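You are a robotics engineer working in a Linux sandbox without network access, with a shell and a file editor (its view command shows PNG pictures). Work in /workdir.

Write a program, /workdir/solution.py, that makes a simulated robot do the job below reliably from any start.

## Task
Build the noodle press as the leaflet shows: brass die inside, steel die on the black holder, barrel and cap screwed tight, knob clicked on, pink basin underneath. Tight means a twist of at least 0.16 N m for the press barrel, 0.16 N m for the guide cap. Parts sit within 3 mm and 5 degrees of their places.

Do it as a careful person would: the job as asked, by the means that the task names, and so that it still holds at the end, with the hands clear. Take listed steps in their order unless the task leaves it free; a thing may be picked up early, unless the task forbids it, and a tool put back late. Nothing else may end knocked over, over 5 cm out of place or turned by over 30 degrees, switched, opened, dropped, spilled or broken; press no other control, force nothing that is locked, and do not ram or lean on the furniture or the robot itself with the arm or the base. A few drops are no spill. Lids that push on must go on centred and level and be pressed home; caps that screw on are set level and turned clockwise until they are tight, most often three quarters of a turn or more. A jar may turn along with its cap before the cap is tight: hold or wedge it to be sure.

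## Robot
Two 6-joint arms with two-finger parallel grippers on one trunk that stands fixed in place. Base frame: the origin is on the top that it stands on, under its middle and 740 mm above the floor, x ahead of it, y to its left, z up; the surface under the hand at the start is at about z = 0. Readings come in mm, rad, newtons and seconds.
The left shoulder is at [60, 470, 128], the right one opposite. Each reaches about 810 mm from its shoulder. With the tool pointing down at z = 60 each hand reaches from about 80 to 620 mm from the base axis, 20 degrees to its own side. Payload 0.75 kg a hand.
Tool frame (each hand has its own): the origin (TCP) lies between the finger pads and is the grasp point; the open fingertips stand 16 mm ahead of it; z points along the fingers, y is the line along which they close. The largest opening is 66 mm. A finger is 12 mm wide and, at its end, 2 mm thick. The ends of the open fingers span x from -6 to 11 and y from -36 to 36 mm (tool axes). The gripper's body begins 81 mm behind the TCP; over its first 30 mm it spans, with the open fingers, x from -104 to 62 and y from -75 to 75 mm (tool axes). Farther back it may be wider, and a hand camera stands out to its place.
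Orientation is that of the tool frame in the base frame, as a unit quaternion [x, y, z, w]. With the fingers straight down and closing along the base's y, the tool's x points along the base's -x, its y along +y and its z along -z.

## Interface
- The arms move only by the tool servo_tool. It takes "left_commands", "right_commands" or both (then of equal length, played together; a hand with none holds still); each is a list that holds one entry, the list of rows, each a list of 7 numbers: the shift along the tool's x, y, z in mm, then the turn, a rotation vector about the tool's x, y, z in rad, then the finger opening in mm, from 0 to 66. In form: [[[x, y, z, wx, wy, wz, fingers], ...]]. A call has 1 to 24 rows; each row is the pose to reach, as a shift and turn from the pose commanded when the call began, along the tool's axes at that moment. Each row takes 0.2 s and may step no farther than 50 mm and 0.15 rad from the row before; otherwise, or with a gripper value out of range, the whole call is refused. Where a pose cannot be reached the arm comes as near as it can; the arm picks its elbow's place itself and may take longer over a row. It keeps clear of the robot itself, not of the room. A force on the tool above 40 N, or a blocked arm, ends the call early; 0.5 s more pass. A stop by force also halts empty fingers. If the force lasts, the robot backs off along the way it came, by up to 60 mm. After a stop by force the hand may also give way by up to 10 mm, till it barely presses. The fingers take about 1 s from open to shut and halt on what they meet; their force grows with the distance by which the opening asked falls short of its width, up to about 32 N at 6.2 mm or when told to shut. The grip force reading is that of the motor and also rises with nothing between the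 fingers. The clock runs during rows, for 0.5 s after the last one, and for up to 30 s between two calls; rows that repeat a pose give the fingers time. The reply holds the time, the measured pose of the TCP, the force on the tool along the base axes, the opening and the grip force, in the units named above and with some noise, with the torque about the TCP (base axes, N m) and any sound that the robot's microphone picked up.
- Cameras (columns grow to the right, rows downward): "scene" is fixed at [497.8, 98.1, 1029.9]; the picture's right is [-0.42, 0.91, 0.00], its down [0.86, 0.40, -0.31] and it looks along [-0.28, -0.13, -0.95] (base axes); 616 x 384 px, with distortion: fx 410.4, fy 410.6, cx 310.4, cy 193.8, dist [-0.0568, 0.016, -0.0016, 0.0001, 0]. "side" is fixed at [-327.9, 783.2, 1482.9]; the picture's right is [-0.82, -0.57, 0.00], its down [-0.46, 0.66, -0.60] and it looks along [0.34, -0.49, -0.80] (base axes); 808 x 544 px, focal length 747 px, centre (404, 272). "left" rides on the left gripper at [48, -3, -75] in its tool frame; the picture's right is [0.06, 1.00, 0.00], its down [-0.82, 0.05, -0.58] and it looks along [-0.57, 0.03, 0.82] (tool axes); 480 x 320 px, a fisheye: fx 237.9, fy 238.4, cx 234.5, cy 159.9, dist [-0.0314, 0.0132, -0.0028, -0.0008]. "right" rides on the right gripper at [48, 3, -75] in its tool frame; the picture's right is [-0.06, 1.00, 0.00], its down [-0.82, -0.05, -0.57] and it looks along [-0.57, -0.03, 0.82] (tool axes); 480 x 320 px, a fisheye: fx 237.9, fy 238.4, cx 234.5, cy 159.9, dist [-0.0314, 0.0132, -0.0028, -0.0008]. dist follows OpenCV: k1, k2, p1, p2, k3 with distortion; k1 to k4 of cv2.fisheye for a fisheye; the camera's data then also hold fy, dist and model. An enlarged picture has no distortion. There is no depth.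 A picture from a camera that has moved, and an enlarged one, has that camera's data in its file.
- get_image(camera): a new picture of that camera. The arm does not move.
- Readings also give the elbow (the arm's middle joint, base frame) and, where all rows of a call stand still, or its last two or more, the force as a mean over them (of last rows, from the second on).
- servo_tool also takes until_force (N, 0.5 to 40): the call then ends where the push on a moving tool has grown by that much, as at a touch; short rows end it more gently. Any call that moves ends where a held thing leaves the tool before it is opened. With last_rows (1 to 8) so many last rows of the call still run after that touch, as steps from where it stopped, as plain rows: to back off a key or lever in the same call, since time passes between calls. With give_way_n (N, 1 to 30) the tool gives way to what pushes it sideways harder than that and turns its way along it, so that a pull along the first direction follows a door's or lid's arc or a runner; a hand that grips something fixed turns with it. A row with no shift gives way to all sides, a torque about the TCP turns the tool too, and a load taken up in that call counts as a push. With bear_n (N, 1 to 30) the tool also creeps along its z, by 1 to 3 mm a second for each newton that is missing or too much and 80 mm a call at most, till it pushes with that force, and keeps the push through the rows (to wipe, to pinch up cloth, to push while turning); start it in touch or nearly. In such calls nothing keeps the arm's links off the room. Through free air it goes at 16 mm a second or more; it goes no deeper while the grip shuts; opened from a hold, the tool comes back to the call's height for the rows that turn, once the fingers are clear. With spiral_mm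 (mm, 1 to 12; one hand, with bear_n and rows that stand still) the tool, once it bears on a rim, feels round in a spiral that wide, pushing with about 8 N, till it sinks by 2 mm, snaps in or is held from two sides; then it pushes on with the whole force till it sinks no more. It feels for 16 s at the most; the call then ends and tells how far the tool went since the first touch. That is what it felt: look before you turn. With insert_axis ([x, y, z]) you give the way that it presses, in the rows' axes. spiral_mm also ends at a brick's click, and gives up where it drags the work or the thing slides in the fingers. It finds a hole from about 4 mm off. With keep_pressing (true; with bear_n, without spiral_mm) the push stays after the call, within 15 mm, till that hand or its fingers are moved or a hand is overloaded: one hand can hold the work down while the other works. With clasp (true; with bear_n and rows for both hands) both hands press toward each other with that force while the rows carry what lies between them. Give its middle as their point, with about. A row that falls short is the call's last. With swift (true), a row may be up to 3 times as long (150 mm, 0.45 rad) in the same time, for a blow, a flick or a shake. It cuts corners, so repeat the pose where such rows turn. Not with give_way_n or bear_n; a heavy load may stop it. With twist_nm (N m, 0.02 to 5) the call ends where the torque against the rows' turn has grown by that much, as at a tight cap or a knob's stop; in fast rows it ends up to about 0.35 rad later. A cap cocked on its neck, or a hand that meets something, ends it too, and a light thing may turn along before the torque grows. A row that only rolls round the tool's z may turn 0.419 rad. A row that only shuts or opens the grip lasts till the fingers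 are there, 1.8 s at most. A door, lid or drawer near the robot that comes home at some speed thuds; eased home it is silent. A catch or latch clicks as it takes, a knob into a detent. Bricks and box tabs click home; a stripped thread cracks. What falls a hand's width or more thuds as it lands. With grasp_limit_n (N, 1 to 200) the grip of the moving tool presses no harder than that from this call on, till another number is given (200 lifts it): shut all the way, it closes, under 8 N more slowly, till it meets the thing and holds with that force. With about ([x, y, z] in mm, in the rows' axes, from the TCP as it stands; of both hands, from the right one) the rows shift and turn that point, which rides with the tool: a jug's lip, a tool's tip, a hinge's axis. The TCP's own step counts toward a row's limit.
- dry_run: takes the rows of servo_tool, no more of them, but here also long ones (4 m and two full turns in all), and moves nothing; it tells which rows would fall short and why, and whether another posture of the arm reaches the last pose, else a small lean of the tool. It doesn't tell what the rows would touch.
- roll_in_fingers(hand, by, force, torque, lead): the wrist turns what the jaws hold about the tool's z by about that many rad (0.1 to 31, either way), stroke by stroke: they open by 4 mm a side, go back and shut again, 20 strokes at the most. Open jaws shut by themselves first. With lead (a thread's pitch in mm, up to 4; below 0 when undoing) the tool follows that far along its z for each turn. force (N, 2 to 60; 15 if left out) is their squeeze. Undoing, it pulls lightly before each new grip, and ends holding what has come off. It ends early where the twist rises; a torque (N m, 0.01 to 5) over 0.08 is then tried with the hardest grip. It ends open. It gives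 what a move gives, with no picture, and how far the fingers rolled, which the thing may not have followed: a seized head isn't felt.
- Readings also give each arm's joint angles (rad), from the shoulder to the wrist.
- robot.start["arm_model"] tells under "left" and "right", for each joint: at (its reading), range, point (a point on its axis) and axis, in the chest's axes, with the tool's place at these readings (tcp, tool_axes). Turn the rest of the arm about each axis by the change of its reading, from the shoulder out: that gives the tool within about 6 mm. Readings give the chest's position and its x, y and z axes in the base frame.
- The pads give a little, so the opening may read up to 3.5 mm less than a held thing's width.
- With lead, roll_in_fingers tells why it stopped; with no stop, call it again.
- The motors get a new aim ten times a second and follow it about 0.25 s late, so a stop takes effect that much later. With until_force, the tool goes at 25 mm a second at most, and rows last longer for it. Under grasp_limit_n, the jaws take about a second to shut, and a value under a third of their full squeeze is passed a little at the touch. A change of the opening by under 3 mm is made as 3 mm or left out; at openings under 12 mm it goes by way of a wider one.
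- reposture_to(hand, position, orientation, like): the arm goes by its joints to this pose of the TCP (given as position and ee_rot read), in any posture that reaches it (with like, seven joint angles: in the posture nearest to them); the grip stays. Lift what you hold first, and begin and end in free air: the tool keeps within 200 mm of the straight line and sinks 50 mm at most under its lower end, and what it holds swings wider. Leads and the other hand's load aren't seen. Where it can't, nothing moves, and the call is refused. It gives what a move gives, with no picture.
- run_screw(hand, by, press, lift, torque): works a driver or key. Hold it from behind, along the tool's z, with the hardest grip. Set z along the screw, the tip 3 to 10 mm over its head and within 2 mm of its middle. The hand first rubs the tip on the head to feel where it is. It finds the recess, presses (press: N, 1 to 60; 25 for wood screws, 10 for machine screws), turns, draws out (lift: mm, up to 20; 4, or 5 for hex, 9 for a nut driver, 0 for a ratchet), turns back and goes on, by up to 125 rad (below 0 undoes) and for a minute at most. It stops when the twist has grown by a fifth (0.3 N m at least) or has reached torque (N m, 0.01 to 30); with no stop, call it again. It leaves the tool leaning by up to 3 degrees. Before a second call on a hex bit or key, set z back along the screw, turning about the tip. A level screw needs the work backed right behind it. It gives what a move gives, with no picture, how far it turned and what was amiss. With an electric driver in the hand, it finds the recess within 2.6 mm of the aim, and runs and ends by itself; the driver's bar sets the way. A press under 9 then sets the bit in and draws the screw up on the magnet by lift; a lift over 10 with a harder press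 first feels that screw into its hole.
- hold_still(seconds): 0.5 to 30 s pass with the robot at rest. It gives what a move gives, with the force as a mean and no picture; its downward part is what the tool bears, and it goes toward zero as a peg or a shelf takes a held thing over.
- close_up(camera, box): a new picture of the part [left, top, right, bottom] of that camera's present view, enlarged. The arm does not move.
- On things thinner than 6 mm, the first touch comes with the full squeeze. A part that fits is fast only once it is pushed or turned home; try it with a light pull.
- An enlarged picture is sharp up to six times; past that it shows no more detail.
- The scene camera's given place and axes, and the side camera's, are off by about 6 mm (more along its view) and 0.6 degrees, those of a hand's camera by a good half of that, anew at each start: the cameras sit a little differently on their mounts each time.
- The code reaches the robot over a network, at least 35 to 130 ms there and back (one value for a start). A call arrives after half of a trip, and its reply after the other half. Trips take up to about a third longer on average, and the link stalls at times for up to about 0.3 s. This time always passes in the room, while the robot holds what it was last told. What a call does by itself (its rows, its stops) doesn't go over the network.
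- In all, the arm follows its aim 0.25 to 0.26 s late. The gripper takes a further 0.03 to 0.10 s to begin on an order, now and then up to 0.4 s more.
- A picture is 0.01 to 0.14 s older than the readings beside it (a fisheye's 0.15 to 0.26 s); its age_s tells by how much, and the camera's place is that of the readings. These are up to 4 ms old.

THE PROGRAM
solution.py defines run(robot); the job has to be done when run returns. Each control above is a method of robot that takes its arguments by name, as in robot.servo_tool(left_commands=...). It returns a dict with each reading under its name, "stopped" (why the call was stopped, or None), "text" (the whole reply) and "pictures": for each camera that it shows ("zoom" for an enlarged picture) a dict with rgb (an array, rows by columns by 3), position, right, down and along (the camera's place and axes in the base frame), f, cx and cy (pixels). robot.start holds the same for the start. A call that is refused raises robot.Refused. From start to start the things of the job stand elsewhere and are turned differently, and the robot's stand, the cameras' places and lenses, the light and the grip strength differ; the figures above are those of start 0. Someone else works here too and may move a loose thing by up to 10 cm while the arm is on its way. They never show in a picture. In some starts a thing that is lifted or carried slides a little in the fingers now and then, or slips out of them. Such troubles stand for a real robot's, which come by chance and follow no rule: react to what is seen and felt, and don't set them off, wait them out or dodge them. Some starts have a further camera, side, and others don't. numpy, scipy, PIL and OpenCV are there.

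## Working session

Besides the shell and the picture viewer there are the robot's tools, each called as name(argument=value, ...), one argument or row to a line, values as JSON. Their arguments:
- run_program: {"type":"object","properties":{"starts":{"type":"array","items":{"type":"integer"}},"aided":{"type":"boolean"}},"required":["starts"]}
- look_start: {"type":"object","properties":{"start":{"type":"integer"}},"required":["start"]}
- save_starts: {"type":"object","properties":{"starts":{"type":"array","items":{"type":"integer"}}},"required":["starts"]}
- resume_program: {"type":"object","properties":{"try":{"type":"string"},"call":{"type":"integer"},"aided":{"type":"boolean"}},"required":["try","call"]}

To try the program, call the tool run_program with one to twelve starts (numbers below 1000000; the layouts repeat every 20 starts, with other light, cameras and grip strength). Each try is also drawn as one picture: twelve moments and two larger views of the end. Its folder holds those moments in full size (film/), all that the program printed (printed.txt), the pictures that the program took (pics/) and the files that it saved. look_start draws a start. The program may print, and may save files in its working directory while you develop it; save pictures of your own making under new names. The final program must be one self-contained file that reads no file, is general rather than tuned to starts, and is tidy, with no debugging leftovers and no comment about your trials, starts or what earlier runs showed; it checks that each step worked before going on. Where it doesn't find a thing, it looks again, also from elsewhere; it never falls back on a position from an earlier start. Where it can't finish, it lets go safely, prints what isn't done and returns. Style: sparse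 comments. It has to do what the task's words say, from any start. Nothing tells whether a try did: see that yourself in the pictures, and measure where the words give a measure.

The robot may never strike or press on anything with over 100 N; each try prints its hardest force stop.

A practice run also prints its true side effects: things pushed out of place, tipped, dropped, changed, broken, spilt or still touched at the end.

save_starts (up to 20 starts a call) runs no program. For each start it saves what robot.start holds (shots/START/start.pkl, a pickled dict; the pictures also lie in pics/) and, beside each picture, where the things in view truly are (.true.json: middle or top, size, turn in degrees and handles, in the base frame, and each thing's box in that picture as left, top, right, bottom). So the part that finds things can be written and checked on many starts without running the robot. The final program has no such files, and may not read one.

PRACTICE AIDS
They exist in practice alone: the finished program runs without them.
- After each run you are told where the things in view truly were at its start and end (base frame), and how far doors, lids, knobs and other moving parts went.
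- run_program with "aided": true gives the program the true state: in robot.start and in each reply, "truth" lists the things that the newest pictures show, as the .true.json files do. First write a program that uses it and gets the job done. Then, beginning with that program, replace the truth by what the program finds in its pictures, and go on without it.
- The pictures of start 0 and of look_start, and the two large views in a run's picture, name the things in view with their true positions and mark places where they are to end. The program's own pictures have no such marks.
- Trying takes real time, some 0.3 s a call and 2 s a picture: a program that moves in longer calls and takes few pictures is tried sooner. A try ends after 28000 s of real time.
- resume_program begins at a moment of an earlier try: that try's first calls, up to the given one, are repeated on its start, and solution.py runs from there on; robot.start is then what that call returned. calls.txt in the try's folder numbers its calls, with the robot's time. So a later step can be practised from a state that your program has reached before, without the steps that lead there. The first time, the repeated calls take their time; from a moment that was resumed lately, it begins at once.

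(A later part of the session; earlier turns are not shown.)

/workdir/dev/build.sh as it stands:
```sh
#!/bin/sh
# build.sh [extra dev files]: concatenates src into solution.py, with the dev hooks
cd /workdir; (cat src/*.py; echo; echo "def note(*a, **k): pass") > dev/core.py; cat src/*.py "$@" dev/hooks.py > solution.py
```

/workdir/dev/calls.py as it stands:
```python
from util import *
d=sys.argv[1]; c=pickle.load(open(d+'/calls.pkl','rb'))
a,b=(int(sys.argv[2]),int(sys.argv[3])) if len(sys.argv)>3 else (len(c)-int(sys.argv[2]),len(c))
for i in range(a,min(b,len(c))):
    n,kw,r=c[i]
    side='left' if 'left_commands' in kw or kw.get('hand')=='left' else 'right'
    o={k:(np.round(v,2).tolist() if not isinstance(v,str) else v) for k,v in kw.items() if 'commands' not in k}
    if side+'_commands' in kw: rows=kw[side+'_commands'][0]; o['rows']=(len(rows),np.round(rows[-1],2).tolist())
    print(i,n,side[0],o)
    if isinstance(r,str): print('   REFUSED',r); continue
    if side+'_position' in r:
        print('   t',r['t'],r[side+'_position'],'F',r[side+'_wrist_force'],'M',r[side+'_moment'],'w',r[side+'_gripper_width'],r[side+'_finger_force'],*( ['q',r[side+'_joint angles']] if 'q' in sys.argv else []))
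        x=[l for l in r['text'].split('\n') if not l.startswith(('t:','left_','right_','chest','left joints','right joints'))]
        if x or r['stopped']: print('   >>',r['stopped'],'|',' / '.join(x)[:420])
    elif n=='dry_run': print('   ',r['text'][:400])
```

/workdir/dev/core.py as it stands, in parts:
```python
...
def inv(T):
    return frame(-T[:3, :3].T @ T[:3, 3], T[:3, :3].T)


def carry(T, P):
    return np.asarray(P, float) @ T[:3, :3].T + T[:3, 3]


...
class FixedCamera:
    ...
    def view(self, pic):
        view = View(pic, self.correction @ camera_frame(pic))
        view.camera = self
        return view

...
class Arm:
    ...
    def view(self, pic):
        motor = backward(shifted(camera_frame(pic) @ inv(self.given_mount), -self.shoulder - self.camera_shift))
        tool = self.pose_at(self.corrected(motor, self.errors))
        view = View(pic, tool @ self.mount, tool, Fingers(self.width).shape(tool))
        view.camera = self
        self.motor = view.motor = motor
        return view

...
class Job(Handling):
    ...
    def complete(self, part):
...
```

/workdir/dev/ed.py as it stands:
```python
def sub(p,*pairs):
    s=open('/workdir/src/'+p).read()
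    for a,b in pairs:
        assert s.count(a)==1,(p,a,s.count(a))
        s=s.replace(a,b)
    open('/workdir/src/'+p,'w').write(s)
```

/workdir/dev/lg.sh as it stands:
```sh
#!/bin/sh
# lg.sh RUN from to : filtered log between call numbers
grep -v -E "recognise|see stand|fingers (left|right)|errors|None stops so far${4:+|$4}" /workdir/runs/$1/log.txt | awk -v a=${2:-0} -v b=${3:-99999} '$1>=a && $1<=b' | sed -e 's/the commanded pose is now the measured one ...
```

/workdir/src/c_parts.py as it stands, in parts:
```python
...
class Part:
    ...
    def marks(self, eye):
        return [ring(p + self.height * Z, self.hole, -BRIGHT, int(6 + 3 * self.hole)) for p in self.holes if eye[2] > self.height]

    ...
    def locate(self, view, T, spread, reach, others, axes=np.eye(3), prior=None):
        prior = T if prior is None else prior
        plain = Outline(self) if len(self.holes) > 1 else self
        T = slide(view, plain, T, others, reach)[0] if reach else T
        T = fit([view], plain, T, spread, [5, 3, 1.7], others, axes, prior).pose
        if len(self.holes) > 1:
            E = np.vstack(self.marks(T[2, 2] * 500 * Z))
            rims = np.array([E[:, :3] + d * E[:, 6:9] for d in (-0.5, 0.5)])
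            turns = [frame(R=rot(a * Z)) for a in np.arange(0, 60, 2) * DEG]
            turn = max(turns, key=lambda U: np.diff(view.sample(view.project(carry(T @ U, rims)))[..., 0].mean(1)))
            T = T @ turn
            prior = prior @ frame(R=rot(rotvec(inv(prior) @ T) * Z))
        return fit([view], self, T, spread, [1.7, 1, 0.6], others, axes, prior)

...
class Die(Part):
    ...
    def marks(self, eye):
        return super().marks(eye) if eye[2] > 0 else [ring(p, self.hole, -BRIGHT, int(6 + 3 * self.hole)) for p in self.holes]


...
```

run_program(
  starts=[47,50,52,54,78,55,56,57],
  aided=true,
)

```text
start 47: the program ran to its end; ended at 95 s after 60 calls; force stops 0; side effects: none; picture: runs/036_start47/film.png
truly, at the start (base frame, mm): noodle basin middle [124.0, 254.0, 24.0], turned -155.0 degrees; fine die middle [266.0, -282.0, 8.0], turned -153.0 degrees; coarse die middle [281.0, -207.0, 8.0], turned -124.0 degrees; press plunger middle [244.0, -424.0, 63.0], turned 75.0 degrees; press barrel middle [297.0, 237.0, 27.0], turned 83.0 degrees; guide cap middle [-27.0, -192.0, 11.0], turned -117.0 degrees; wooden knob middle [458.0, -292.0, 18.0], turned 67.0 degrees; leaflet middle [483.0, 33.0, 133.0], turned -91.0 degrees
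truly, at the end (base frame, mm): noodle basin middle [124.0, 254.0, 24.0], turned -155.0 degrees; fine die middle [266.0, -282.0, 8.0], turned -153.0 degrees; coarse die middle [281.0, -207.0, 8.0], turned -124.0 degrees; press plunger middle [244.0, -424.0, 63.0], turned 75.0 degrees; press barrel middle [297.0, 237.0, 27.0], turned 83.0 degrees; guide cap middle [-27.0, -192.0, 11.0], turned -117.0 degrees; wooden knob middle [458.0, -292.0, 18.0], turned 67.0 degrees
CRASH ValueError('need at least one array to concatenate') ['find:1318', 'spot:1334', 'recognise:1359', 'locate:598', 'vstack:292']

start 50: the program ran to its end; ended at 103 s after 61 calls; force stops 0; side effects: none; picture: runs/036_start50/film.png
truly, at the start (base frame, mm): noodle basin middle [103.0, 213.0, 24.0], turned -13.0 degrees; fine die middle [254.0, -162.0, 8.0], turned -7.0 degrees; coarse die middle [362.0, -215.0, 8.0], turned -155.0 degrees; press plunger middle [329.0, -297.0, 63.0], turned 49.0 degrees; press barrel middle [302.0, 331.0, 27.0], turned -160.0 degrees; guide cap middle [173.0, -222.0, 11.0], turned 142.0 degrees; wooden knob middle [227.0, -350.0, 18.0], turned 125.0 degrees; leaflet middle [481.0, 60.0, 133.0], turned -90.0 degrees
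truly, at the end (base frame, mm): noodle basin middle [103.0, 213.0, 24.0], turned -13.0 degrees; fine die middle [254.0, -162.0, 8.0], turned -7.0 degrees; coarse die middle [362.0, -215.0, 8.0], turned -155.0 degrees; press plunger middle [329.0, -297.0, 63.0], turned 49.0 degrees; press barrel middle [302.0, 331.0, 27.0], turned -160.0 degrees; guide cap middle [173.0, -222.0, 11.0], turned 142.0 degrees; wooden knob middle [227.0, -350.0, 18.0], turned 125.0 degrees
CRASH ValueError('need at least one array to concatenate') ['find:1318', 'spot:1334', 'recognise:1359', 'locate:598', 'vstack:292']

start 52: the program ran to its end; ended at 105 s after 61 calls; force stops 0; side effects: none; picture: runs/036_start52/film.png
truly, at the start (base frame, mm): noodle basin middle [153.0, 157.0, 24.0], turned -6.0 degrees; fine die middle [236.0, -210.0, 8.0], turned -85.0 degrees; coarse die middle [229.0, -345.0, 8.0], turned 179.0 degrees; press plunger middle [383.0, -193.0, 63.0], turned -115.0 degrees; press barrel middle [378.0, 204.0, 27.0], turned 43.0 degrees; guide cap middle [402.0, -370.0, 11.0], turned 2.0 degrees; wooden knob middle [166.0, -208.0, 18.0], turned -165.0 degrees; leaflet middle [565.0, 8.0, 133.0], turned -91.0 degrees
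truly, at the end (base frame, mm): noodle basin middle [153.0, 157.0, 24.0], turned -6.0 degrees; fine die middle [236.0, -210.0, 8.0], turned -85.0 degrees; coarse die middle [229.0, -345.0, 8.0], turned 179.0 degrees; press plunger middle [383.0, -193.0, 63.0], turned -115.0 degrees; press barrel middle [378.0, 204.0, 27.0], turned 43.0 degrees; guide cap middle [402.0, -370.0, 11.0], turned 2.0 degrees; wooden knob middle [166.0, -208.0, 18.0], turned -165.0 degrees
CRASH ValueError('need at least one array to concatenate') ['find:1318', 'spot:1334', 'recognise:1359', 'locate:598', 'vstack:292']

start 54: the program ran to its end; ended at 97 s after 58 calls; force stops 0; side effects: none; picture: runs/036_start54/film.png
truly, at the start (base frame, mm): noodle basin middle [227.0, 203.0, 24.0], turned 167.0 degrees; fine die middle [169.0, -135.0, 8.0], turned -157.0 degrees; coarse die middle [242.0, -331.0, 8.0], turned -80.0 degrees; press plunger middle [73.0, -218.0, 63.0], turned -85.0 degrees; press barrel middle [350.0, 347.0, 27.0], turned -22.0 degrees; guide cap middle [327.0, -220.0, 11.0], turned 21.0 degrees; wooden knob middle [355.0, -352.0, 18.0], turned 176.0 degrees; leaflet middle [561.0, 1.0, 133.0], turned -87.0 degrees
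truly, at the end (base frame, mm): noodle basin middle [227.0, 203.0, 24.0], turned 167.0 degrees; fine die middle [169.0, -135.0, 8.0], turned -157.0 degrees; coarse die middle [242.0, -331.0, 8.0], turned -80.0 degrees; press plunger middle [73.0, -218.0, 63.0], turned -85.0 degrees; press barrel middle [350.0, 347.0, 27.0], turned -22.0 degrees; guide cap middle [327.0, -220.0, 11.0], turned 21.0 degrees; wooden knob middle [355.0, -352.0, 18.0], turned 176.0 degrees
CRASH ValueError('need at least one array to concatenate') ['find:1318', 'spot:1334', 'recognise:1359', 'locate:598', 'vstack:292']

start 78: the program ran to its end; ended at 81 s after 52 calls; force stops 0; side effects: none; picture: runs/036_start78/film.png
truly, at the start (base frame, mm): noodle basin middle [44.0, 263.0, 24.0], turned 27.0 degrees; fine die middle [114.0, -103.0, 8.0], turned -86.0 degrees; coarse die middle [27.0, -122.0, 8.0], turned -170.0 degrees; press plunger middle [275.0, -178.0, 63.0], turned 42.0 degrees; press barrel middle [256.0, 228.0, 27.0], turned 105.0 degrees; guide cap middle [228.0, -371.0, 11.0], turned -125.0 degrees; wooden knob middle [50.0, -252.0, 18.0], turned 44.0 degrees; leaflet middle [432.0, 110.0, 133.0], turned -90.0 degrees
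truly, at the end (base frame, mm): noodle basin middle [44.0, 263.0, 24.0], turned 27.0 degrees; fine die middle [114.0, -103.0, 8.0], turned -86.0 degrees; coarse die middle [27.0, -122.0, 8.0], turned -170.0 degrees; press plunger middle [275.0, -178.0, 63.0], turned 42.0 degrees; press barrel middle [256.0, 228.0, 27.0], turned 105.0 degrees; guide cap middle [228.0, -371.0, 11.0], turned -125.0 degrees; wooden knob middle [50.0, -252.0, 18.0], turned 44.0 degrees; leaflet middle [432.0, 110.0, 133.0], turned -90.0 degrees
CRASH ValueError('need at least one array to concatenate') ['find:1318', 'spot:1334', 'recognise:1359', 'locate:598', 'vstack:292']

start 55: the program ran to its end; ended at 765 s after 566 calls; force stops 0; side effects: none; picture: runs/036_start55/film.png
truly, at the start (base frame, mm): noodle basin middle [239.0, 304.0, 24.0], turned -121.0 degrees; fine die middle [399.0, -220.0, 8.0], turned 36.0 degrees; coarse die middle [440.0, -311.0, 8.0], turned -56.0 degrees; press plunger middle [224.0, -173.0, 63.0], turned -15.0 degrees; press barrel middle [401.0, 301.0, 27.0], turned -20.0 degrees; guide cap middle [493.0, -215.0, 11.0], turned -6.0 degrees; wooden knob middle [186.0, -275.0, 18.0], turned -128.0 degrees; leaflet middle [613.0, 111.0, 133.0], turned -84.0 degrees
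truly, at the end (base frame, mm): noodle basin middle [368.0, 10.0, 28.0], turned -138.0 degrees; fine die middle [367.0, 10.0, 96.0], turned 50.0 degrees; coarse die middle [403.0, -97.0, 21.0], turned 10.0 degrees; press plunger middle [367.0, 10.0, 166.0], turned -46.0 degrees; press barrel middle [367.0, 10.0, 128.0], turned 40.0 degrees; guide cap middle [367.0, 10.0, 168.0], turned -75.0 degrees; wooden knob middle [367.0, 10.0, 230.0], turned -177.0 degrees
514 the knob is not where it should be
The press is built.

start 56: the program ran to its end; ended at 655 s after 493 calls; force stops 0; side effects: none; picture: runs/036_start56/film.png
truly, at the start (base frame, mm): noodle basin middle [172.0, 161.0, 24.0], turned -28.0 degrees; fine die middle [289.0, -358.0, 8.0], turned 155.0 degrees; coarse die middle [140.0, -156.0, 8.0], turned 152.0 degrees; press plunger middle [126.0, -297.0, 63.0], turned 73.0 degrees; press barrel middle [365.0, 278.0, 27.0], turned 88.0 degrees; guide cap middle [343.0, -222.0, 11.0], turned 24.0 degrees; wooden knob middle [219.0, -243.0, 18.0], turned -8.0 degrees; leaflet middle [513.0, -29.0, 133.0], turned -88.0 degrees
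truly, at the end (base frame, mm): noodle basin middle [268.0, 11.0, 28.0], turned -10.0 degrees; fine die middle [268.0, 10.0, 96.0], turned -99.0 degrees; coarse die middle [302.0, -97.0, 21.0], turned 80.0 degrees; press plunger middle [268.0, 11.0, 166.0], turned 92.0 degrees; press barrel middle [267.0, 10.0, 128.0], turned 11.0 degrees; guide cap middle [267.0, 10.0, 168.0], turned -21.0 degrees; wooden knob middle [268.0, 11.0, 230.0], turned 10.0 degrees
The press is built.

start 57: the program ran to its end; ended at 97 s after 57 calls; force stops 0; side effects: none; picture: runs/036_start57/film.png
truly, at the start (base frame, mm): noodle basin middle [113.0, 184.0, 24.0], turned -47.0 degrees; fine die middle [424.0, -176.0, 8.0], turned 42.0 degrees; coarse die middle [304.0, -361.0, 8.0], turned 133.0 degrees; press plunger middle [488.0, -277.0, 63.0], turned 30.0 degrees; press barrel middle [346.0, 255.0, 27.0], turned -91.0 degrees; guide cap middle [299.0, -177.0, 11.0], turned 2.0 degrees; wooden knob middle [146.0, -130.0, 18.0], turned 122.0 degrees; leaflet middle [581.0, 42.0, 133.0], turned -91.0 degrees
truly, at the end (base frame, mm): noodle basin middle [113.0, 184.0, 24.0], turned -47.0 degrees; fine die middle [424.0, -176.0, 8.0], turned 42.0 degrees; coarse die middle [304.0, -361.0, 8.0], turned 133.0 degrees; press plunger middle [488.0, -277.0, 63.0], turned 30.0 degrees; press barrel middle [346.0, 255.0, 27.0], turned -91.0 degrees; guide cap middle [299.0, -177.0, 11.0], turned 2.0 degrees; wooden knob middle [146.0, -130.0, 18.0], turned 122.0 degrees
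CRASH ValueError('need at least one array to concatenate') ['find:1318', 'spot:1334', 'recognise:1359', 'locate:598', 'vstack:292']
```

```bash
cd /workdir && cat > /tmp/e1.py <<'EOF'
import sys; sys.path.insert(0,'dev')
from ed import sub
sub('c_parts.py',('''        if len(self.holes) > 1:
            E = np.vstack(self.marks(T[2, 2] * 500 * Z))
''','''        marks = self.marks(carry(inv(T), view.eye))
        if len(marks) > 1:
            E = np.vstack(marks)
'''))
EOF
python /tmp/e1.py && sh dev/build.sh && grep -h "recognise" runs/036_start55/log.txt | head -30; W=150 sh dev/lg.sh 036_start55 505 560 "sight|>>"
```

```text
46 recognise basin 0 1.00 [234.73 302.35  22.26] #17
47 recognise plunger 0 0.41 [ 435.83 -311.9    62.58] #18
47 recognise plunger 98 0.34 [ 422.3  -261.27   14.35] #19
48 recognise plunger 0 0.84 [ 219.58 -174.18   62.16] #20
48 recognise plunger 98 0.38 [ 254.34 -208.52   14.34] #21
49 recognise barrel 93 0.16 [ 410.75 -285.44   27.1 ] #22
49 recognise barrel 0 0.23 [ 438.22 -312.85   42.48] #23
49 recognise barrel 180 0.19 [ 410.82 -295.43   42.56] #24
50 recognise barrel 93 0.69 [396.3  299.22  27.79] #25
50 recognise barrel 0 0.25 [373.39 304.2   42.35] #26
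50 recognise barrel 180 0.31 [394.15 293.24  42.51] #27
51 recognise barrel 93 0.12 [ 225.11 -162.62   27.27] #28
51 recognise barrel 0 0.23 [ 220.71 -176.29   42.52] #29
51 recognise barrel 180 0.17 [ 209.37 -152.21   42.46] #30
52 recognise barrel 93 0.28 [436.26  71.22  31.23] #31
52 recognise barrel 0 0.16 [450.54  66.61  46.37] #32
52 recognise barrel 180 0.21 [445.8   72.08  46.49] #33
53 recognise barrel 93 0.31 [625.12 558.1   27.58] #34
53 recognise barrel 0 0.18 [608.93 529.95  42.52] #35
53 recognise barrel 180 0.23 [601.69 529.34  42.35] #36
54 recognise barrel 93 0.57 [-99.06 328.38  27.18] #37
54 recognise barrel 0 0.09 [-47.87 344.05  42.52] #38
54 recognise barrel 180 0.09 [-48.89 341.01  42.5 ] #39
55 recognise knob 0 0.68 [ 181.82 -275.3    17.76] #40
55 recognise knob 180 0.62 [ 186.25 -281.45   17.89] #41
55 recognise knob 90 0.36 [ 181.69 -276.24   22.93] #42
55 recognise knob 65 0.37 [ 183.71 -286.11   19.4 ] #43
56 recognise knob 0 0.00 [473.85 -13.9   18.  ] #44
56 recognise knob 180 0.17 [497.83 -15.14  17.95] #45
56 recognise knob 90 0.12 [490.65 -18.74  22.91] #46
505 measure cap 0.74 [-1.72  1.76  1.28] [ 0.15  0.41 -0.  ] #176
505 screwed True 3.07 1.28 0.44
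505 DONE cap
506 TRUTH {'name': 'guide cap', 'centre': [367.0, 10.0, 168.0], 'yaw': -75.0, 'tilt': 0, 'foot_top_z': [157.0, 178.0]}
506 PLAN knob right 30.00 35
512 measure knob 0.17 [8.98 9.91 3.04] [ 0.12  0.17 -0.  ] #177
512 TROUBLE the knob is not where it should be
513 TRUTH {'name': 'wooden knob', 'centre': [171.0, -179.0, 18.0], 'yaw': -128.0, 'tilt': 0, 'foot_top_z': [0.0, 36.0]}
519 PLAN knob right 30.00 35
522 measure knob 0.99 [-0.41 -0.95 -1.3 ] [0.26 0.18 0.  ] #180
525 measure knob 0.99 [-0.12 -0.07  0.52] [0.18 0.04 0.  ] #181
528 measure knob 0.99 [ 0.09 -0.19  0.37] [ 0.08 -0.14 -0.  ] #182
529 gripped 44.10 33.10 [-0.87 -1.06 -0.82]
532 measure knob 0.99 [-0.15 -0.36  0.02] [ 0.06 -0.05 -0.  ] #183
536 measure knob 0.99 [ 0.13 -0.02 -0.14] [-0.14 -0.02  0.  ] #185
540 measure knob 0.99 [ 0.02  0.02 -0.01] [-0.    0.03 -0.  ] #187
540 off [ 0.52 -0.98 -2.57] 0.64
546 measure knob 0.97 [ 0.01 -0.11 -0.13] [ 0.07  0.11 -0.  ] #189
546 off [-0.57  0.15 -0.31] 1.27
550 measure knob 0.99 [ 0.51  0.54 -0.03] [ 0.07 -0.05  0.  ] #191
550 GATE 16 False [2.05 1.62 0.28] 0.88 [3.9, 6.4, 4.1]
551 press 15 -0.75 [1.9, 1.6, 15.8]
552 press 18 -1.16 [1.4, 1.1, 21.9]
553 press 21 -2.50 [-0.5, -0.6, 24.8]
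557 DONE knob
558 TRUTH {'name': 'wooden knob', 'centre': [367.0, 10.0, 230.0], 'yaw': -177.0, 'tilt': 0, 'foot_top_z': [212.0, 248.0]}
```

run_program(
  starts=[47,50,52,54,78,57],
  aided=true,
)

```text
start 47: the program ran to its end; ended at 675 s after 511 calls; force stops 0; side effects: none; picture: runs/037_start47/film.png
truly, at the start (base frame, mm): noodle basin middle [124.0, 254.0, 24.0], turned -155.0 degrees; fine die middle [266.0, -282.0, 8.0], turned -153.0 degrees; coarse die middle [281.0, -207.0, 8.0], turned -124.0 degrees; press plunger middle [244.0, -424.0, 63.0], turned 75.0 degrees; press barrel middle [297.0, 237.0, 27.0], turned 83.0 degrees; guide cap middle [-27.0, -192.0, 11.0], turned -117.0 degrees; wooden knob middle [458.0, -292.0, 18.0], turned 67.0 degrees; leaflet middle [483.0, 33.0, 133.0], turned -91.0 degrees
truly, at the end (base frame, mm): noodle basin middle [217.0, 10.0, 28.0], turned -142.0 degrees; fine die middle [216.0, 10.0, 96.0], turned -57.0 degrees; coarse die middle [253.0, -98.0, 21.0], turned -40.0 degrees; press plunger middle [218.0, 11.0, 166.0], turned -164.0 degrees; press barrel middle [217.0, 10.0, 128.0], turned -1.0 degrees; guide cap middle [217.0, 10.0, 168.0], turned -176.0 degrees; wooden knob middle [218.0, 11.0, 230.0], turned -176.0 degrees
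117 the steel die is not where it should be
The press is built.

start 50: the program ran to its end; ended at 672 s after 490 calls; force stops 0; side effects: none; picture: runs/037_start50/film.png
truly, at the start (base frame, mm): noodle basin middle [103.0, 213.0, 24.0], turned -13.0 degrees; fine die middle [254.0, -162.0, 8.0], turned -7.0 degrees; coarse die middle [362.0, -215.0, 8.0], turned -155.0 degrees; press plunger middle [329.0, -297.0, 63.0], turned 49.0 degrees; press barrel middle [302.0, 331.0, 27.0], turned -160.0 degrees; guide cap middle [173.0, -222.0, 11.0], turned 142.0 degrees; wooden knob middle [227.0, -350.0, 18.0], turned 125.0 degrees; leaflet middle [481.0, 60.0, 133.0], turned -90.0 degrees
truly, at the end (base frame, mm): noodle basin middle [217.0, 60.0, 28.0], turned 16.0 degrees; fine die middle [218.0, 60.0, 96.0], turned 71.0 degrees; coarse die middle [252.0, -47.0, 21.0], turned -150.0 degrees; press plunger middle [218.0, 61.0, 166.0], turned 105.0 degrees; press barrel middle [217.0, 60.0, 128.0], turned 40.0 degrees; guide cap middle [217.0, 60.0, 168.0], turned 62.0 degrees; wooden knob middle [218.0, 61.0, 230.0], turned 124.0 degrees
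The press is built.

start 52: the program ran to its end; ended at 728 s after 542 calls; force stops 0; side effects: none; picture: runs/037_start52/film.png
truly, at the start (base frame, mm): noodle basin middle [153.0, 157.0, 24.0], turned -6.0 degrees; fine die middle [236.0, -210.0, 8.0], turned -85.0 degrees; coarse die middle [229.0, -345.0, 8.0], turned 179.0 degrees; press plunger middle [383.0, -193.0, 63.0], turned -115.0 degrees; press barrel middle [378.0, 204.0, 27.0], turned 43.0 degrees; guide cap middle [402.0, -370.0, 11.0], turned 2.0 degrees; wooden knob middle [166.0, -208.0, 18.0], turned -165.0 degrees; leaflet middle [565.0, 8.0, 133.0], turned -91.0 degrees
truly, at the end (base frame, mm): noodle basin middle [317.0, 10.0, 28.0], turned 16.0 degrees; fine die middle [317.0, 10.0, 96.0], turned -9.0 degrees; coarse die middle [353.0, -97.0, 21.0], turned -119.0 degrees; press plunger middle [318.0, 11.0, 166.0], turned -81.0 degrees; press barrel middle [317.0, 10.0, 128.0], turned 5.0 degrees; guide cap middle [317.0, 10.0, 168.0], turned -112.0 degrees; wooden knob middle [318.0, 11.0, 230.0], turned 180.0 degrees
69 the basin is not where it should be
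216 the barrel slipped out of the fingers
The press is built.

start 54: the program ran to its end; ended at 649 s after 478 calls; force stops 0; side effects: none; picture: runs/037_start54/film.png
truly, at the start (base frame, mm): noodle basin middle [227.0, 203.0, 24.0], turned 167.0 degrees; fine die middle [169.0, -135.0, 8.0], turned -157.0 degrees; coarse die middle [242.0, -331.0, 8.0], turned -80.0 degrees; press plunger middle [73.0, -218.0, 63.0], turned -85.0 degrees; press barrel middle [350.0, 347.0, 27.0], turned -22.0 degrees; guide cap middle [327.0, -220.0, 11.0], turned 21.0 degrees; wooden knob middle [355.0, -352.0, 18.0], turned 176.0 degrees; leaflet middle [561.0, 1.0, 133.0], turned -87.0 degrees
truly, at the end (base frame, mm): noodle basin middle [317.0, 61.0, 28.0], turned 171.0 degrees; fine die middle [317.0, 59.0, 96.0], turned 162.0 degrees; coarse die middle [352.0, -49.0, 21.0], turned -30.0 degrees; press plunger middle [318.0, 60.0, 166.0], turned -128.0 degrees; press barrel middle [317.0, 60.0, 128.0], turned 22.0 degrees; guide cap middle [317.0, 60.0, 168.0], turned -109.0 degrees; wooden knob middle [318.0, 60.0, 230.0], turned 116.0 degrees
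The press is built.

start 78: the program ran to its end; ended at 793 s after 614 calls; force stops 0; side effects: none; picture: runs/037_start78/film.png
truly, at the start (base frame, mm): noodle basin middle [44.0, 263.0, 24.0], turned 27.0 degrees; fine die middle [114.0, -103.0, 8.0], turned -86.0 degrees; coarse die middle [27.0, -122.0, 8.0], turned -170.0 degrees; press plunger middle [275.0, -178.0, 63.0], turned 42.0 degrees; press barrel middle [256.0, 228.0, 27.0], turned 105.0 degrees; guide cap middle [228.0, -371.0, 11.0], turned -125.0 degrees; wooden knob middle [50.0, -252.0, 18.0], turned 44.0 degrees; leaflet middle [432.0, 110.0, 133.0], turned -90.0 degrees
truly, at the end (base frame, mm): noodle basin middle [168.0, 60.0, 28.0], turned 56.0 degrees; fine die middle [166.0, 61.0, 96.0], turned -49.0 degrees; coarse die middle [202.0, -47.0, 21.0], turned 160.0 degrees; press plunger middle [168.0, 61.0, 166.0], turned 110.0 degrees; press barrel middle [167.0, 60.0, 128.0], turned 49.0 degrees; guide cap middle [167.0, 60.0, 168.0], turned 2.0 degrees; wooden knob middle [168.0, 61.0, 230.0], turned 35.0 degrees; leaflet middle [432.0, 110.0, 133.0], turned -90.0 degrees
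414 the cap slipped out of the fingers
The press is built.

start 57: the program ran to its end; ended at 710 s after 563 calls; force stops 0; side effects: none; picture: runs/037_start57/film.png
truly, at the start (base frame, mm): noodle basin middle [113.0, 184.0, 24.0], turned -47.0 degrees; fine die middle [424.0, -176.0, 8.0], turned 42.0 degrees; coarse die middle [304.0, -361.0, 8.0], turned 133.0 degrees; press plunger middle [488.0, -277.0, 63.0], turned 30.0 degrees; press barrel middle [346.0, 255.0, 27.0], turned -91.0 degrees; guide cap middle [299.0, -177.0, 11.0], turned 2.0 degrees; wooden knob middle [146.0, -130.0, 18.0], turned 122.0 degrees; leaflet middle [581.0, 42.0, 133.0], turned -91.0 degrees
truly, at the end (base frame, mm): noodle basin middle [317.0, 60.0, 28.0], turned -12.0 degrees; fine die middle [316.0, 61.0, 96.0], turned 91.0 degrees; coarse die middle [353.0, -48.0, 21.0], turned -160.0 degrees; press plunger middle [317.0, 61.0, 166.0], turned 110.0 degrees; press barrel middle [317.0, 60.0, 128.0], turned 57.0 degrees; guide cap middle [317.0, 60.0, 168.0], turned -10.0 degrees; wooden knob middle [317.0, 61.0, 230.0], turned 31.0 degrees
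The press is built.
```

```bash
cd /workdir && ls runs/037_start52 | grep -v '\.jpg$'
du -sh runs; df -h /workdir | tail -1
```

```text
calls.pkl
calls.txt
film
film.png
fits.pkl
log.txt
pics
printed.txt
solution.py
4.6G	runs
/dev/vda        252G  6.2G   76G   8% /
```

run_program(
  starts=[100,101,102,103,104,105,106,108,109,111,113,119],
  aided=true,
)

```text
start 100: the program ran to its end; ended at 699 s after 513 calls; force stops 0; side effects: none; picture: runs/038_start100/film.png
truly, at the start (base frame, mm): noodle basin middle [194.0, 246.0, 24.0], turned -32.0 degrees; fine die middle [108.0, -89.0, 8.0], turned -36.0 degrees; coarse die middle [309.0, -384.0, 8.0], turned 93.0 degrees; press plunger middle [37.0, -164.0, 63.0], turned 88.0 degrees; press barrel middle [363.0, 224.0, 27.0], turned 172.0 degrees; guide cap middle [256.0, -160.0, 11.0], turned 75.0 degrees; wooden knob middle [528.0, -245.0, 18.0], turned 95.0 degrees; leaflet middle [561.0, 34.0, 133.0], turned -95.0 degrees
truly, at the end (base frame, mm): noodle basin middle [317.0, 61.0, 28.0], turned -34.0 degrees; fine die middle [316.0, 60.0, 96.0], turned -110.0 degrees; coarse die middle [352.0, -47.0, 21.0], turned 165.0 degrees; press plunger middle [318.0, 61.0, 166.0], turned 6.0 degrees; press barrel middle [317.0, 60.0, 128.0], turned 40.0 degrees; guide cap middle [317.0, 60.0, 168.0], turned -16.0 degrees; wooden knob middle [318.0, 61.0, 230.0], turned 88.0 degrees
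The press is built.

start 101: the program ran to its end; ended at 681 s after 531 calls; force stops 0; side effects: none; picture: runs/038_start101/film.png
truly, at the start (base frame, mm): noodle basin middle [68.0, 272.0, 24.0], turned -120.0 degrees; fine die middle [98.0, -94.0, 8.0], turned 2.0 degrees; coarse die middle [17.0, -91.0, 8.0], turned 76.0 degrees; press plunger middle [0.0, -189.0, 63.0], turned -154.0 degrees; press barrel middle [255.0, 270.0, 27.0], turned -169.0 degrees; guide cap middle [349.0, -258.0, 11.0], turned -105.0 degrees; wooden knob middle [227.0, -138.0, 18.0], turned 18.0 degrees; leaflet middle [431.0, 60.0, 133.0], turned -90.0 degrees
truly, at the end (base frame, mm): noodle basin middle [168.0, 60.0, 28.0], turned -88.0 degrees; fine die middle [167.0, 60.0, 96.0], turned 40.0 degrees; coarse die middle [203.0, -47.0, 21.0], turned 60.0 degrees; press plunger middle [168.0, 61.0, 166.0], turned -160.0 degrees; press barrel middle [167.0, 60.0, 128.0], turned 41.0 degrees; guide cap middle [167.0, 60.0, 168.0], turned -33.0 degrees; wooden knob middle [168.0, 61.0, 230.0], turned 39.0 degrees
337 the cap is not where it should be
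The press is built.

start 102: the program ran to its end; ended at 700 s after 532 calls; force stops 0; side effects: none; picture: runs/038_start102/film.png
truly, at the start (base frame, mm): noodle basin middle [166.0, 277.0, 24.0], turned 54.0 degrees; fine die middle [237.0, -256.0, 8.0], turned -46.0 degrees; coarse die middle [195.0, -329.0, 8.0], turned 96.0 degrees; press plunger middle [395.0, -408.0, 63.0], turned -138.0 degrees; press barrel middle [355.0, 160.0, 27.0], turned -172.0 degrees; guide cap middle [361.0, -208.0, 11.0], turned -104.0 degrees; wooden knob middle [186.0, -160.0, 18.0], turned 131.0 degrees; leaflet middle [531.0, 10.0, 133.0], turned -90.0 degrees
truly, at the end (base frame, mm): noodle basin middle [267.0, 10.0, 28.0], turned 57.0 degrees; fine die middle [267.0, 10.0, 96.0], turned 40.0 degrees; coarse die middle [302.0, -97.0, 21.0], turned 150.0 degrees; press plunger middle [267.0, 9.0, 166.0], turned -34.0 degrees; press barrel middle [267.0, 10.0, 128.0], turned 39.0 degrees; guide cap middle [267.0, 10.0, 168.0], turned 16.0 degrees; wooden knob middle [267.0, 9.0, 230.0], turned 112.0 degrees
153 the brass die is not where it should be
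345 the cap slipped out of the fingers
The press is built.

start 103: the program ran to its end; ended at 743 s after 564 calls; force stops 0; side effects: none; picture: runs/038_start103/film.png
truly, at the start (base frame, mm): noodle basin middle [257.0, 274.0, 24.0], turned -112.0 degrees; fine die middle [447.0, -363.0, 8.0], turned -8.0 degrees; coarse die middle [202.0, -220.0, 8.0], turned 125.0 degrees; press plunger middle [529.0, -301.0, 63.0], turned -102.0 degrees; press barrel middle [532.0, 310.0, 27.0], turned 44.0 degrees; guide cap middle [451.0, -181.0, 11.0], turned -101.0 degrees; wooden knob middle [286.0, -318.0, 18.0], turned -149.0 degrees; leaflet middle [613.0, 20.0, 133.0], turned -89.0 degrees
truly, at the end (base frame, mm): noodle basin middle [367.0, 10.0, 28.0], turned -115.0 degrees; fine die middle [367.0, 10.0, 96.0], turned 40.0 degrees; coarse die middle [403.0, -98.0, 21.0], turned 113.0 degrees; press plunger middle [366.0, 9.0, 166.0], turned -63.0 degrees; press barrel middle [367.0, 10.0, 128.0], turned 108.0 degrees; guide cap middle [367.0, 10.0, 168.0], turned -94.0 degrees; wooden knob middle [366.0, 9.0, 230.0], turned -171.0 degrees
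199 the barrel is not where it should be
The press is built.

start 104: the program ran to its end; ended at 783 s after 585 calls; force stops 0; side effects: none; picture: runs/038_start104/film.png
truly, at the start (base frame, mm): noodle basin middle [314.0, 367.0, 24.0], turned 6.0 degrees; fine die middle [516.0, -264.0, 8.0], turned 95.0 degrees; coarse die middle [365.0, -159.0, 8.0], turned -118.0 degrees; press plunger middle [212.0, -371.0, 63.0], turned 83.0 degrees; press barrel middle [205.0, 166.0, 27.0], turned -1.0 degrees; guide cap middle [368.0, -259.0, 11.0], turned -41.0 degrees; wooden knob middle [146.0, -261.0, 18.0], turned -63.0 degrees; leaflet middle [573.0, -4.0, 133.0], turned -93.0 degrees
truly, at the end (base frame, mm): noodle basin middle [317.0, 12.0, 28.0], turned -30.0 degrees; fine die middle [317.0, 10.0, 96.0], turned 93.0 degrees; coarse die middle [353.0, -98.0, 21.0], turned -80.0 degrees; press plunger middle [317.0, 10.0, 166.0], turned 86.0 degrees; press barrel middle [317.0, 10.0, 128.0], turned 35.0 degrees; guide cap middle [317.0, 10.0, 168.0], turned 3.0 degrees; wooden knob middle [317.0, 10.0, 230.0], turned -92.0 degrees
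121 the basin doesn't sit right
The press is built.

start 105: the program ran to its end; ended at 199 s after 150 calls; force stops 0; side effects: none; picture: runs/038_start105/film.png
truly, at the start (base frame, mm): noodle basin middle [1.0, 266.0, 24.0], turned -147.0 degrees; fine die middle [173.0, -392.0, 8.0], turned -178.0 degrees; coarse die middle [107.0, -188.0, 8.0], turned 178.0 degrees; press plunger middle [350.0, -274.0, 63.0], turned -6.0 degrees; press barrel middle [300.0, 342.0, 27.0], turned 145.0 degrees; guide cap middle [217.0, -282.0, 11.0], turned 105.0 degrees; wooden knob middle [126.0, -314.0, 18.0], turned -72.0 degrees; leaflet middle [479.0, 91.0, 133.0], turned -90.0 degrees
truly, at the end (base frame, mm): noodle basin middle [1.0, 266.0, 24.0], turned -147.0 degrees; fine die middle [173.0, -392.0, 8.0], turned -178.0 degrees; coarse die middle [107.0, -188.0, 8.0], turned 178.0 degrees; press plunger middle [350.0, -274.0, 63.0], turned -6.0 degrees; press barrel middle [300.0, 342.0, 27.0], turned 145.0 degrees; guide cap middle [217.0, -282.0, 11.0], turned 105.0 degrees; wooden knob middle [126.0, -314.0, 18.0], turned -72.0 degrees
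78 the left arm was stopped: out of reach
88 the left arm was stopped: out of reach
98 the left arm was stopped: out of reach
108 the left arm was stopped: out of reach
118 the left arm was stopped: out of reach
128 the left arm was stopped: out of reach
138 the left arm was stopped: out of reach
148 the left arm was stopped: out of reach
Stopped: the left arm was stopped: out of reach
Not done: basin, steel die, brass die, barrel, plunger, cap, knob

start 106: the program ran to its end; ended at 782 s after 570 calls; force stops 0; side effects: none; picture: runs/038_start106/film.png
truly, at the start (base frame, mm): noodle basin middle [226.0, 213.0, 24.0], turned 59.0 degrees; fine die middle [570.0, -356.0, 8.0], turned -123.0 degrees; coarse die middle [419.0, -193.0, 8.0], turned 26.0 degrees; press plunger middle [105.0, -122.0, 63.0], turned 72.0 degrees; press barrel middle [424.0, 185.0, 27.0], turned 96.0 degrees; guide cap middle [370.0, -308.0, 11.0], turned 167.0 degrees; wooden knob middle [379.0, -432.0, 18.0], turned -27.0 degrees; leaflet middle [610.0, -42.0, 133.0], turned -87.0 degrees
truly, at the end (base frame, mm): noodle basin middle [367.0, 10.0, 28.0], turned 67.0 degrees; fine die middle [367.0, 10.0, 96.0], turned -148.0 degrees; coarse die middle [403.0, -97.0, 21.0], turned 82.0 degrees; press plunger middle [368.0, 9.0, 166.0], turned -17.0 degrees; press barrel middle [367.0, 10.0, 128.0], turned 25.0 degrees; guide cap middle [367.0, 10.0, 168.0], turned -152.0 degrees; wooden knob middle [368.0, 9.0, 230.0], turned 64.0 degrees
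177 the brass die is not where it should be
The press is built.

start 108: the program ran to its end; ended at 686 s after 543 calls; force stops 0; side effects: none; picture: runs/038_start108/film.png
truly, at the start (base frame, mm): noodle basin middle [174.0, 69.0, 24.0], turned 169.0 degrees; fine die middle [236.0, -198.0, 8.0], turned 80.0 degrees; coarse die middle [402.0, -275.0, 8.0], turned -23.0 degrees; press plunger middle [511.0, -259.0, 63.0], turned -11.0 degrees; press barrel middle [387.0, 205.0, 27.0], turned 139.0 degrees; guide cap middle [389.0, -184.0, 11.0], turned 20.0 degrees; wooden knob middle [620.0, -215.0, 18.0], turned 138.0 degrees; leaflet middle [625.0, 109.0, 133.0], turned -88.0 degrees
truly, at the end (base frame, mm): noodle basin middle [368.0, 10.0, 28.0], turned -165.0 degrees; fine die middle [366.0, 10.0, 96.0], turned 80.0 degrees; coarse die middle [403.0, -97.0, 21.0], turned 20.0 degrees; press plunger middle [368.0, 10.0, 166.0], turned 29.0 degrees; press barrel middle [367.0, 10.0, 128.0], turned 50.0 degrees; guide cap middle [367.0, 10.0, 168.0], turned -94.0 degrees; wooden knob middle [368.0, 10.0, 230.0], turned -180.0 degrees
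The press is built.

start 109: the program ran to its end; ended at 667 s after 507 calls; force stops 0; side effects: none; picture: runs/038_start109/film.png
truly, at the start (base frame, mm): noodle basin middle [205.0, 264.0, 24.0], turned -132.0 degrees; fine die middle [314.0, -407.0, 8.0], turned 92.0 degrees; coarse die middle [290.0, -319.0, 8.0], turned 160.0 degrees; press plunger middle [356.0, -263.0, 63.0], turned 83.0 degrees; press barrel middle [390.0, 123.0, 27.0], turned -86.0 degrees; guide cap middle [406.0, -388.0, 11.0], turned -45.0 degrees; wooden knob middle [14.0, -226.0, 18.0], turned -167.0 degrees; leaflet middle [584.0, 1.0, 133.0], turned -90.0 degrees
truly, at the end (base frame, mm): noodle basin middle [317.0, -40.0, 28.0], turned -137.0 degrees; fine die middle [316.0, -40.0, 96.0], turned 150.0 degrees; coarse die middle [352.0, -149.0, 21.0], turned -99.0 degrees; press plunger middle [316.0, -41.0, 166.0], turned 113.0 degrees; press barrel middle [317.0, -40.0, 128.0], turned 49.0 degrees; guide cap middle [317.0, -40.0, 168.0], turned -158.0 degrees; wooden knob middle [316.0, -41.0, 230.0], turned 92.0 degrees
The press is built.

start 111: the program ran to its end; ended at 707 s after 506 calls; force stops 0; side effects: none; picture: runs/038_start111/film.png
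truly, at the start (base frame, mm): noodle basin middle [125.0, 164.0, 24.0], turned -48.0 degrees; fine die middle [251.0, -144.0, 8.0], turned -72.0 degrees; coarse die middle [77.0, -129.0, 8.0], turned 152.0 degrees; press plunger middle [199.0, -238.0, 63.0], turned 178.0 degrees; press barrel middle [396.0, 190.0, 27.0], turned -49.0 degrees; guide cap middle [492.0, -213.0, 11.0], turned 20.0 degrees; wooden knob middle [287.0, -279.0, 18.0], turned 0.0 degrees; leaflet middle [578.0, 59.0, 133.0], turned -91.0 degrees
truly, at the end (base frame, mm): noodle basin middle [316.0, 60.0, 28.0], turned -11.0 degrees; fine die middle [317.0, 60.0, 96.0], turned -70.0 degrees; coarse die middle [353.0, -48.0, 21.0], turned 70.0 degrees; press plunger middle [317.0, 59.0, 166.0], turned -179.0 degrees; press barrel middle [317.0, 60.0, 128.0], turned 69.0 degrees; guide cap middle [317.0, 60.0, 168.0], turned 40.0 degrees; wooden knob middle [317.0, 59.0, 230.0], turned -80.0 degrees
The press is built.

start 113: the program ran to its end; ended at 686 s after 498 calls; force stops 0; side effects: none; picture: runs/038_start113/film.png
truly, at the start (base frame, mm): noodle basin middle [207.0, 296.0, 24.0], turned 96.0 degrees; fine die middle [206.0, -297.0, 8.0], turned -12.0 degrees; coarse die middle [255.0, -146.0, 8.0], turned -9.0 degrees; press plunger middle [336.0, -145.0, 63.0], turned -116.0 degrees; press barrel middle [377.0, 286.0, 27.0], turned -173.0 degrees; guide cap middle [485.0, -289.0, 11.0], turned 138.0 degrees; wooden knob middle [310.0, -262.0, 18.0], turned 44.0 degrees; leaflet middle [568.0, 41.0, 133.0], turned -94.0 degrees
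truly, at the end (base frame, mm): noodle basin middle [316.0, 59.0, 28.0], turned 92.0 degrees; fine die middle [317.0, 60.0, 96.0], turned 29.0 degrees; coarse die middle [353.0, -48.0, 21.0], turned 50.0 degrees; press plunger middle [317.0, 60.0, 166.0], turned -115.0 degrees; press barrel middle [317.0, 60.0, 128.0], turned 41.0 degrees; guide cap middle [317.0, 60.0, 168.0], turned -131.0 degrees; wooden knob middle [317.0, 60.0, 230.0], turned -45.0 degrees
The press is built.

start 119: the program ran to its end; ended at 681 s after 490 calls; force stops 0; side effects: none; picture: runs/038_start119/film.png
truly, at the start (base frame, mm): noodle basin middle [222.0, 179.0, 24.0], turned 13.0 degrees; fine die middle [415.0, -243.0, 8.0], turned -147.0 degrees; coarse die middle [290.0, -287.0, 8.0], turned 138.0 degrees; press plunger middle [511.0, -353.0, 63.0], turned 85.0 degrees; press barrel middle [465.0, 286.0, 27.0], turned -76.0 degrees; guide cap middle [304.0, -191.0, 11.0], turned 124.0 degrees; wooden knob middle [346.0, -391.0, 18.0], turned -2.0 degrees; leaflet middle [561.0, -5.0, 133.0], turned -89.0 degrees
truly, at the end (base frame, mm): noodle basin middle [318.0, 10.0, 28.0], turned 17.0 degrees; fine die middle [317.0, 10.0, 96.0], turned -90.0 degrees; coarse die middle [352.0, -99.0, 21.0], turned -170.0 degrees; press plunger middle [317.0, 9.0, 166.0], turned 156.0 degrees; press barrel middle [317.0, 10.0, 128.0], turned 46.0 degrees; guide cap middle [317.0, 10.0, 168.0], turned 35.0 degrees; wooden knob middle [317.0, 9.0, 230.0], turned 78.0 degrees
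The press is built.
```

```bash
cd /workdir && W=260 sh dev/lg.sh 038_start105 60 90 ; python dev/calls.py runs/038_start105 74 83 q | cut -c1-420; grep -h errors runs/038_start105/log.txt
```

```text
68 PLAN basin left 34.09 20
72 measure basin 0.93 [-2.31  0.3  -2.46] [-0.73 -0.35 -0.  ] #54
75 measure basin 0.99 [-1.82 -2.05 -0.25] [-0.14 -0.45  0.  ] #55
76   >> None left hand out of reach, approached as far as the arm can: row 3 (row 3: the arm would meet the robot's body; short by 8.0 mm and 0.0 rad)
76 TROUBLE the left arm was stopped: out of reach
77 TRUTH {'name': 'noodle basin', 'centre': [1.0, 266.0, 24.0], 'yaw': -147.0, 'tilt': 0, 'foot_top_z': [0.0, 47.0]}
79 PLAN basin left 34.09 20
82 measure basin 0.92 [ 2.07  1.8  -2.14] [-0.57 -0.47 -0.  ] #56
85 measure basin 0.96 [0.01 0.2  1.14] [-0.12 -0.5   0.  ] #57
86   >> None left hand out of reach, approached as far as the arm can: row 2 (row 2: the arm would meet the robot's body; short by 6.0 mm and 0.0 rad)
86 TROUBLE the left arm was stopped: out of reach
87 TRUTH {'name': 'noodle basin', 'centre': [1.0, 266.0, 24.0], 'yaw': -147.0, 'tilt': 0, 'foot_top_z': [0.0, 47.0]}
89 PLAN basin left 34.09 20
74 get_image r {'camera': 'left'}
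75 close_up r {'camera': 'left', 'box': [6.73, 0.0, 271.62, 264.89]}
76 servo_tool l {'rows': (7, [0.14, -2.85, 37.91, 0.0, 0.0, -0.0, 27.0])}
   t 123.7 [48.4, 321.4, 49.8] F [1.7, 0.0, 5.0] M [0.16, 0.02, -0.02] w 27.0 0.0 q [1.002, -0.258, 0.0, 2.644, 0.506, 1.192, 0.112]
   >> None | left hand out of reach, approached as far as the arm can: row 3 (row 3: the arm would meet the robot's body; short by 8.0 mm and 0.0 rad)
77 get_image r {'camera': 'scene'}
78 reposture_to l {'hand': 'left', 'position': [49.33, 319.29, 51.54], 'like': [1.0, -0.26, 0.0, 2.64, 0.51, 1.19, 0.11], 'orientation': [0.28, 0.91, -0.07, -0.29]}
   t 124.6 [48.5, 321.8, 49.4] F [1.9, -1.1, -2.3] M [-0.12, 0.01, -0.02] w 27.0 0.1 q [1.002, -0.257, 0.0, 2.646, 0.504, 1.192, 0.113]
79 servo_tool l {'rows': (8, [17.62, 2.02, -47.24, -0.0, -0.0, -0.0, 27.0])}
   t 126.8 [63.0, 331.1, 97.2] F [-2.3, 1.7, 0.1] M [0.08, -0.04, 0.11] w 27.0 0.1 q [0.911, -0.403, 0.0, 2.557, 0.431, 1.435, 0.159]
80 servo_tool l {'rows': (6, [-15.95, -3.99, -8.93, -0.0, -0.0, 0.0, 27.0])}
   t 129.7 [78.4, 318.9, 96.7] F [2.2, -2.1, -0.9] M [0.09, 0.06, -0.09] w 27.0 0.1 q [0.887, -0.332, 0.0, 2.501, 0.424, 1.428, 0.131]
81 get_image r {'camera': 'left'}
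82 close_up r {'camera': 'left', 'box': [30.13, 0.0, 278.5, 248.37]}
41 errors right [-0.08 -0.5   0.14  0.5  -1.43  2.12] [ 1.11  0.81 -0.44  0.04  0.13 -0.01]
41 errors left [ 0.44 -0.01  0.31 -0.06 -0.37  1.07] [-0.86 -0.81  0.21  0.    0.29 -0.1 ]
```

```bash
cd /workdir && W=170 sh dev/lg.sh 038_start104 70 165 "sight"
```

```text
70 measure basin 1.00 [4.73 1.63 2.21] [-0.04 -0.57  0.  ] #55
73 measure basin 1.00 [0.03 0.37 0.04] [-0.29 -0.58  0.  ] #56
76 measure basin 0.98 [0.22 0.53 0.04] [-0.08 -0.81  0.  ] #57
77 gripped 4.60 23.80 [-0.8   0.52 -0.18]
80 measure basin 0.95 [-3.19 -0.06 -0.49] [-0.12 -0.9  -0.  ] #58
84 measure basin 0.93 [ 0.78 -1.74 -0.42] [0.52 0.   0.  ] #60
89 measure basin 0.97 [ 0.03 -0.24 -0.35] [-0.03  0.04  0.  ] #62
89 off [-17.6    2.57  -0.12] 0.29
97 measure basin 0.92 [ 0.15 -0.05  0.01] [ 0.03 -0.16 -0.  ] #64
97 off [ 0.22 -0.07 -1.03] 0.31
101 measure basin 0.92 [-0.13 -0.11  0.24] [-0.25 -0.05  0.  ] #66
101 GATE 3 False [ 1.08 -1.64  0.14] 0.68 [2.0, -1.1, 3.9]
104 measure basin 0.90 [-0.03  0.07 -0.05] [-0.03  0.   -0.  ] #68
104 off [ 1.04 -1.56  0.08] 0.74
109 measure basin 0.97 [-0.07  0.1   0.05] [ 0.06  0.03 -0.  ] #70
109 off [-0.21 -0.13 -0.07] 0.30
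115 measure basin 0.97 [-0.64  2.23 -0.32] [ 0.35 -0.07 -0.  ] #72
115 inspect basin [-0.75  2.58 -0.3 ] 0.11
119 measure basin 0.92 [-0.83  1.89 -0.64] [ 0.63 -0.4   0.  ] #74
119 inspect basin [-1.01  2.18 -0.62] 0.47
119 TROUBLE the basin doesn't sit right
120 TRUTH {'name': 'noodle basin', 'centre': [316.0, 12.0, 28.0], 'yaw': -27.0, 'tilt': 0, 'foot_top_z': [4.0, 51.0]}
120 PLAN basin left 19.65 30
123 measure basin 0.94 [-0.2  -1.16  0.38] [ 0.22  0.05 -0.  ] #75
126 measure basin 0.92 [ 0.39  0.3  -0.35] [ 0.18 -0.23 -0.  ] #76
129 measure basin 0.96 [ 0.13  0.42 -0.07] [0.1  0.18 0.  ] #77
130 gripped 4.30 23.90 [-0.38 -0.57 -0.4 ]
133 measure basin 0.93 [-3.15  0.48  0.35] [-0.4  -0.75  0.  ] #78
138 measure basin 0.92 [-0.13 -0.16 -0.  ] [-0.16 -0.04  0.  ] #80
138 off [-0.87  0.38 -0.3 ] 0.12
142 measure basin 0.92 [-0.06 -0.02 -0.23] [-0.07  0.09 -0.  ] #82
142 GATE 3 False [ 0.82 -0.83 -0.36] 0.37 [1.6, -0.5, 0.0]
145 measure basin 0.92 [-0.21 -0.14 -0.24] [-0.05  0.17 -0.  ] #84
145 off [ 0.74 -1.34 -0.61] 0.41
149 measure basin 0.92 [-0.09 -0.07 -0.07] [-0.12  0.04  0.  ] #86
149 off [ 0.44 -0.58 -0.89] 0.31
155 measure basin 0.95 [0.29 2.57 0.5 ] [ 0.2  -0.36  0.  ] #88
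155 inspect basin [ 0.65  2.49 -0.08] 0.35
159 measure basin 0.87 [-0.27  1.98  0.29] [ 0.23 -0.2   0.  ] #90
159 inspect basin [ 0.12  1.9  -0.28] 0.19
159 DONE basin
160 TRUTH {'name': 'noodle basin', 'centre': [317.0, 12.0, 28.0], 'yaw': -30.0, 'tilt': 0, 'foot_top_z': [4.0, 51.0]}
160 PLAN steel die right 10.00 24
164 measure steel die 0.97 [-2.03  2.08 -2.33] [0.11 0.23 0.  ] #91
```

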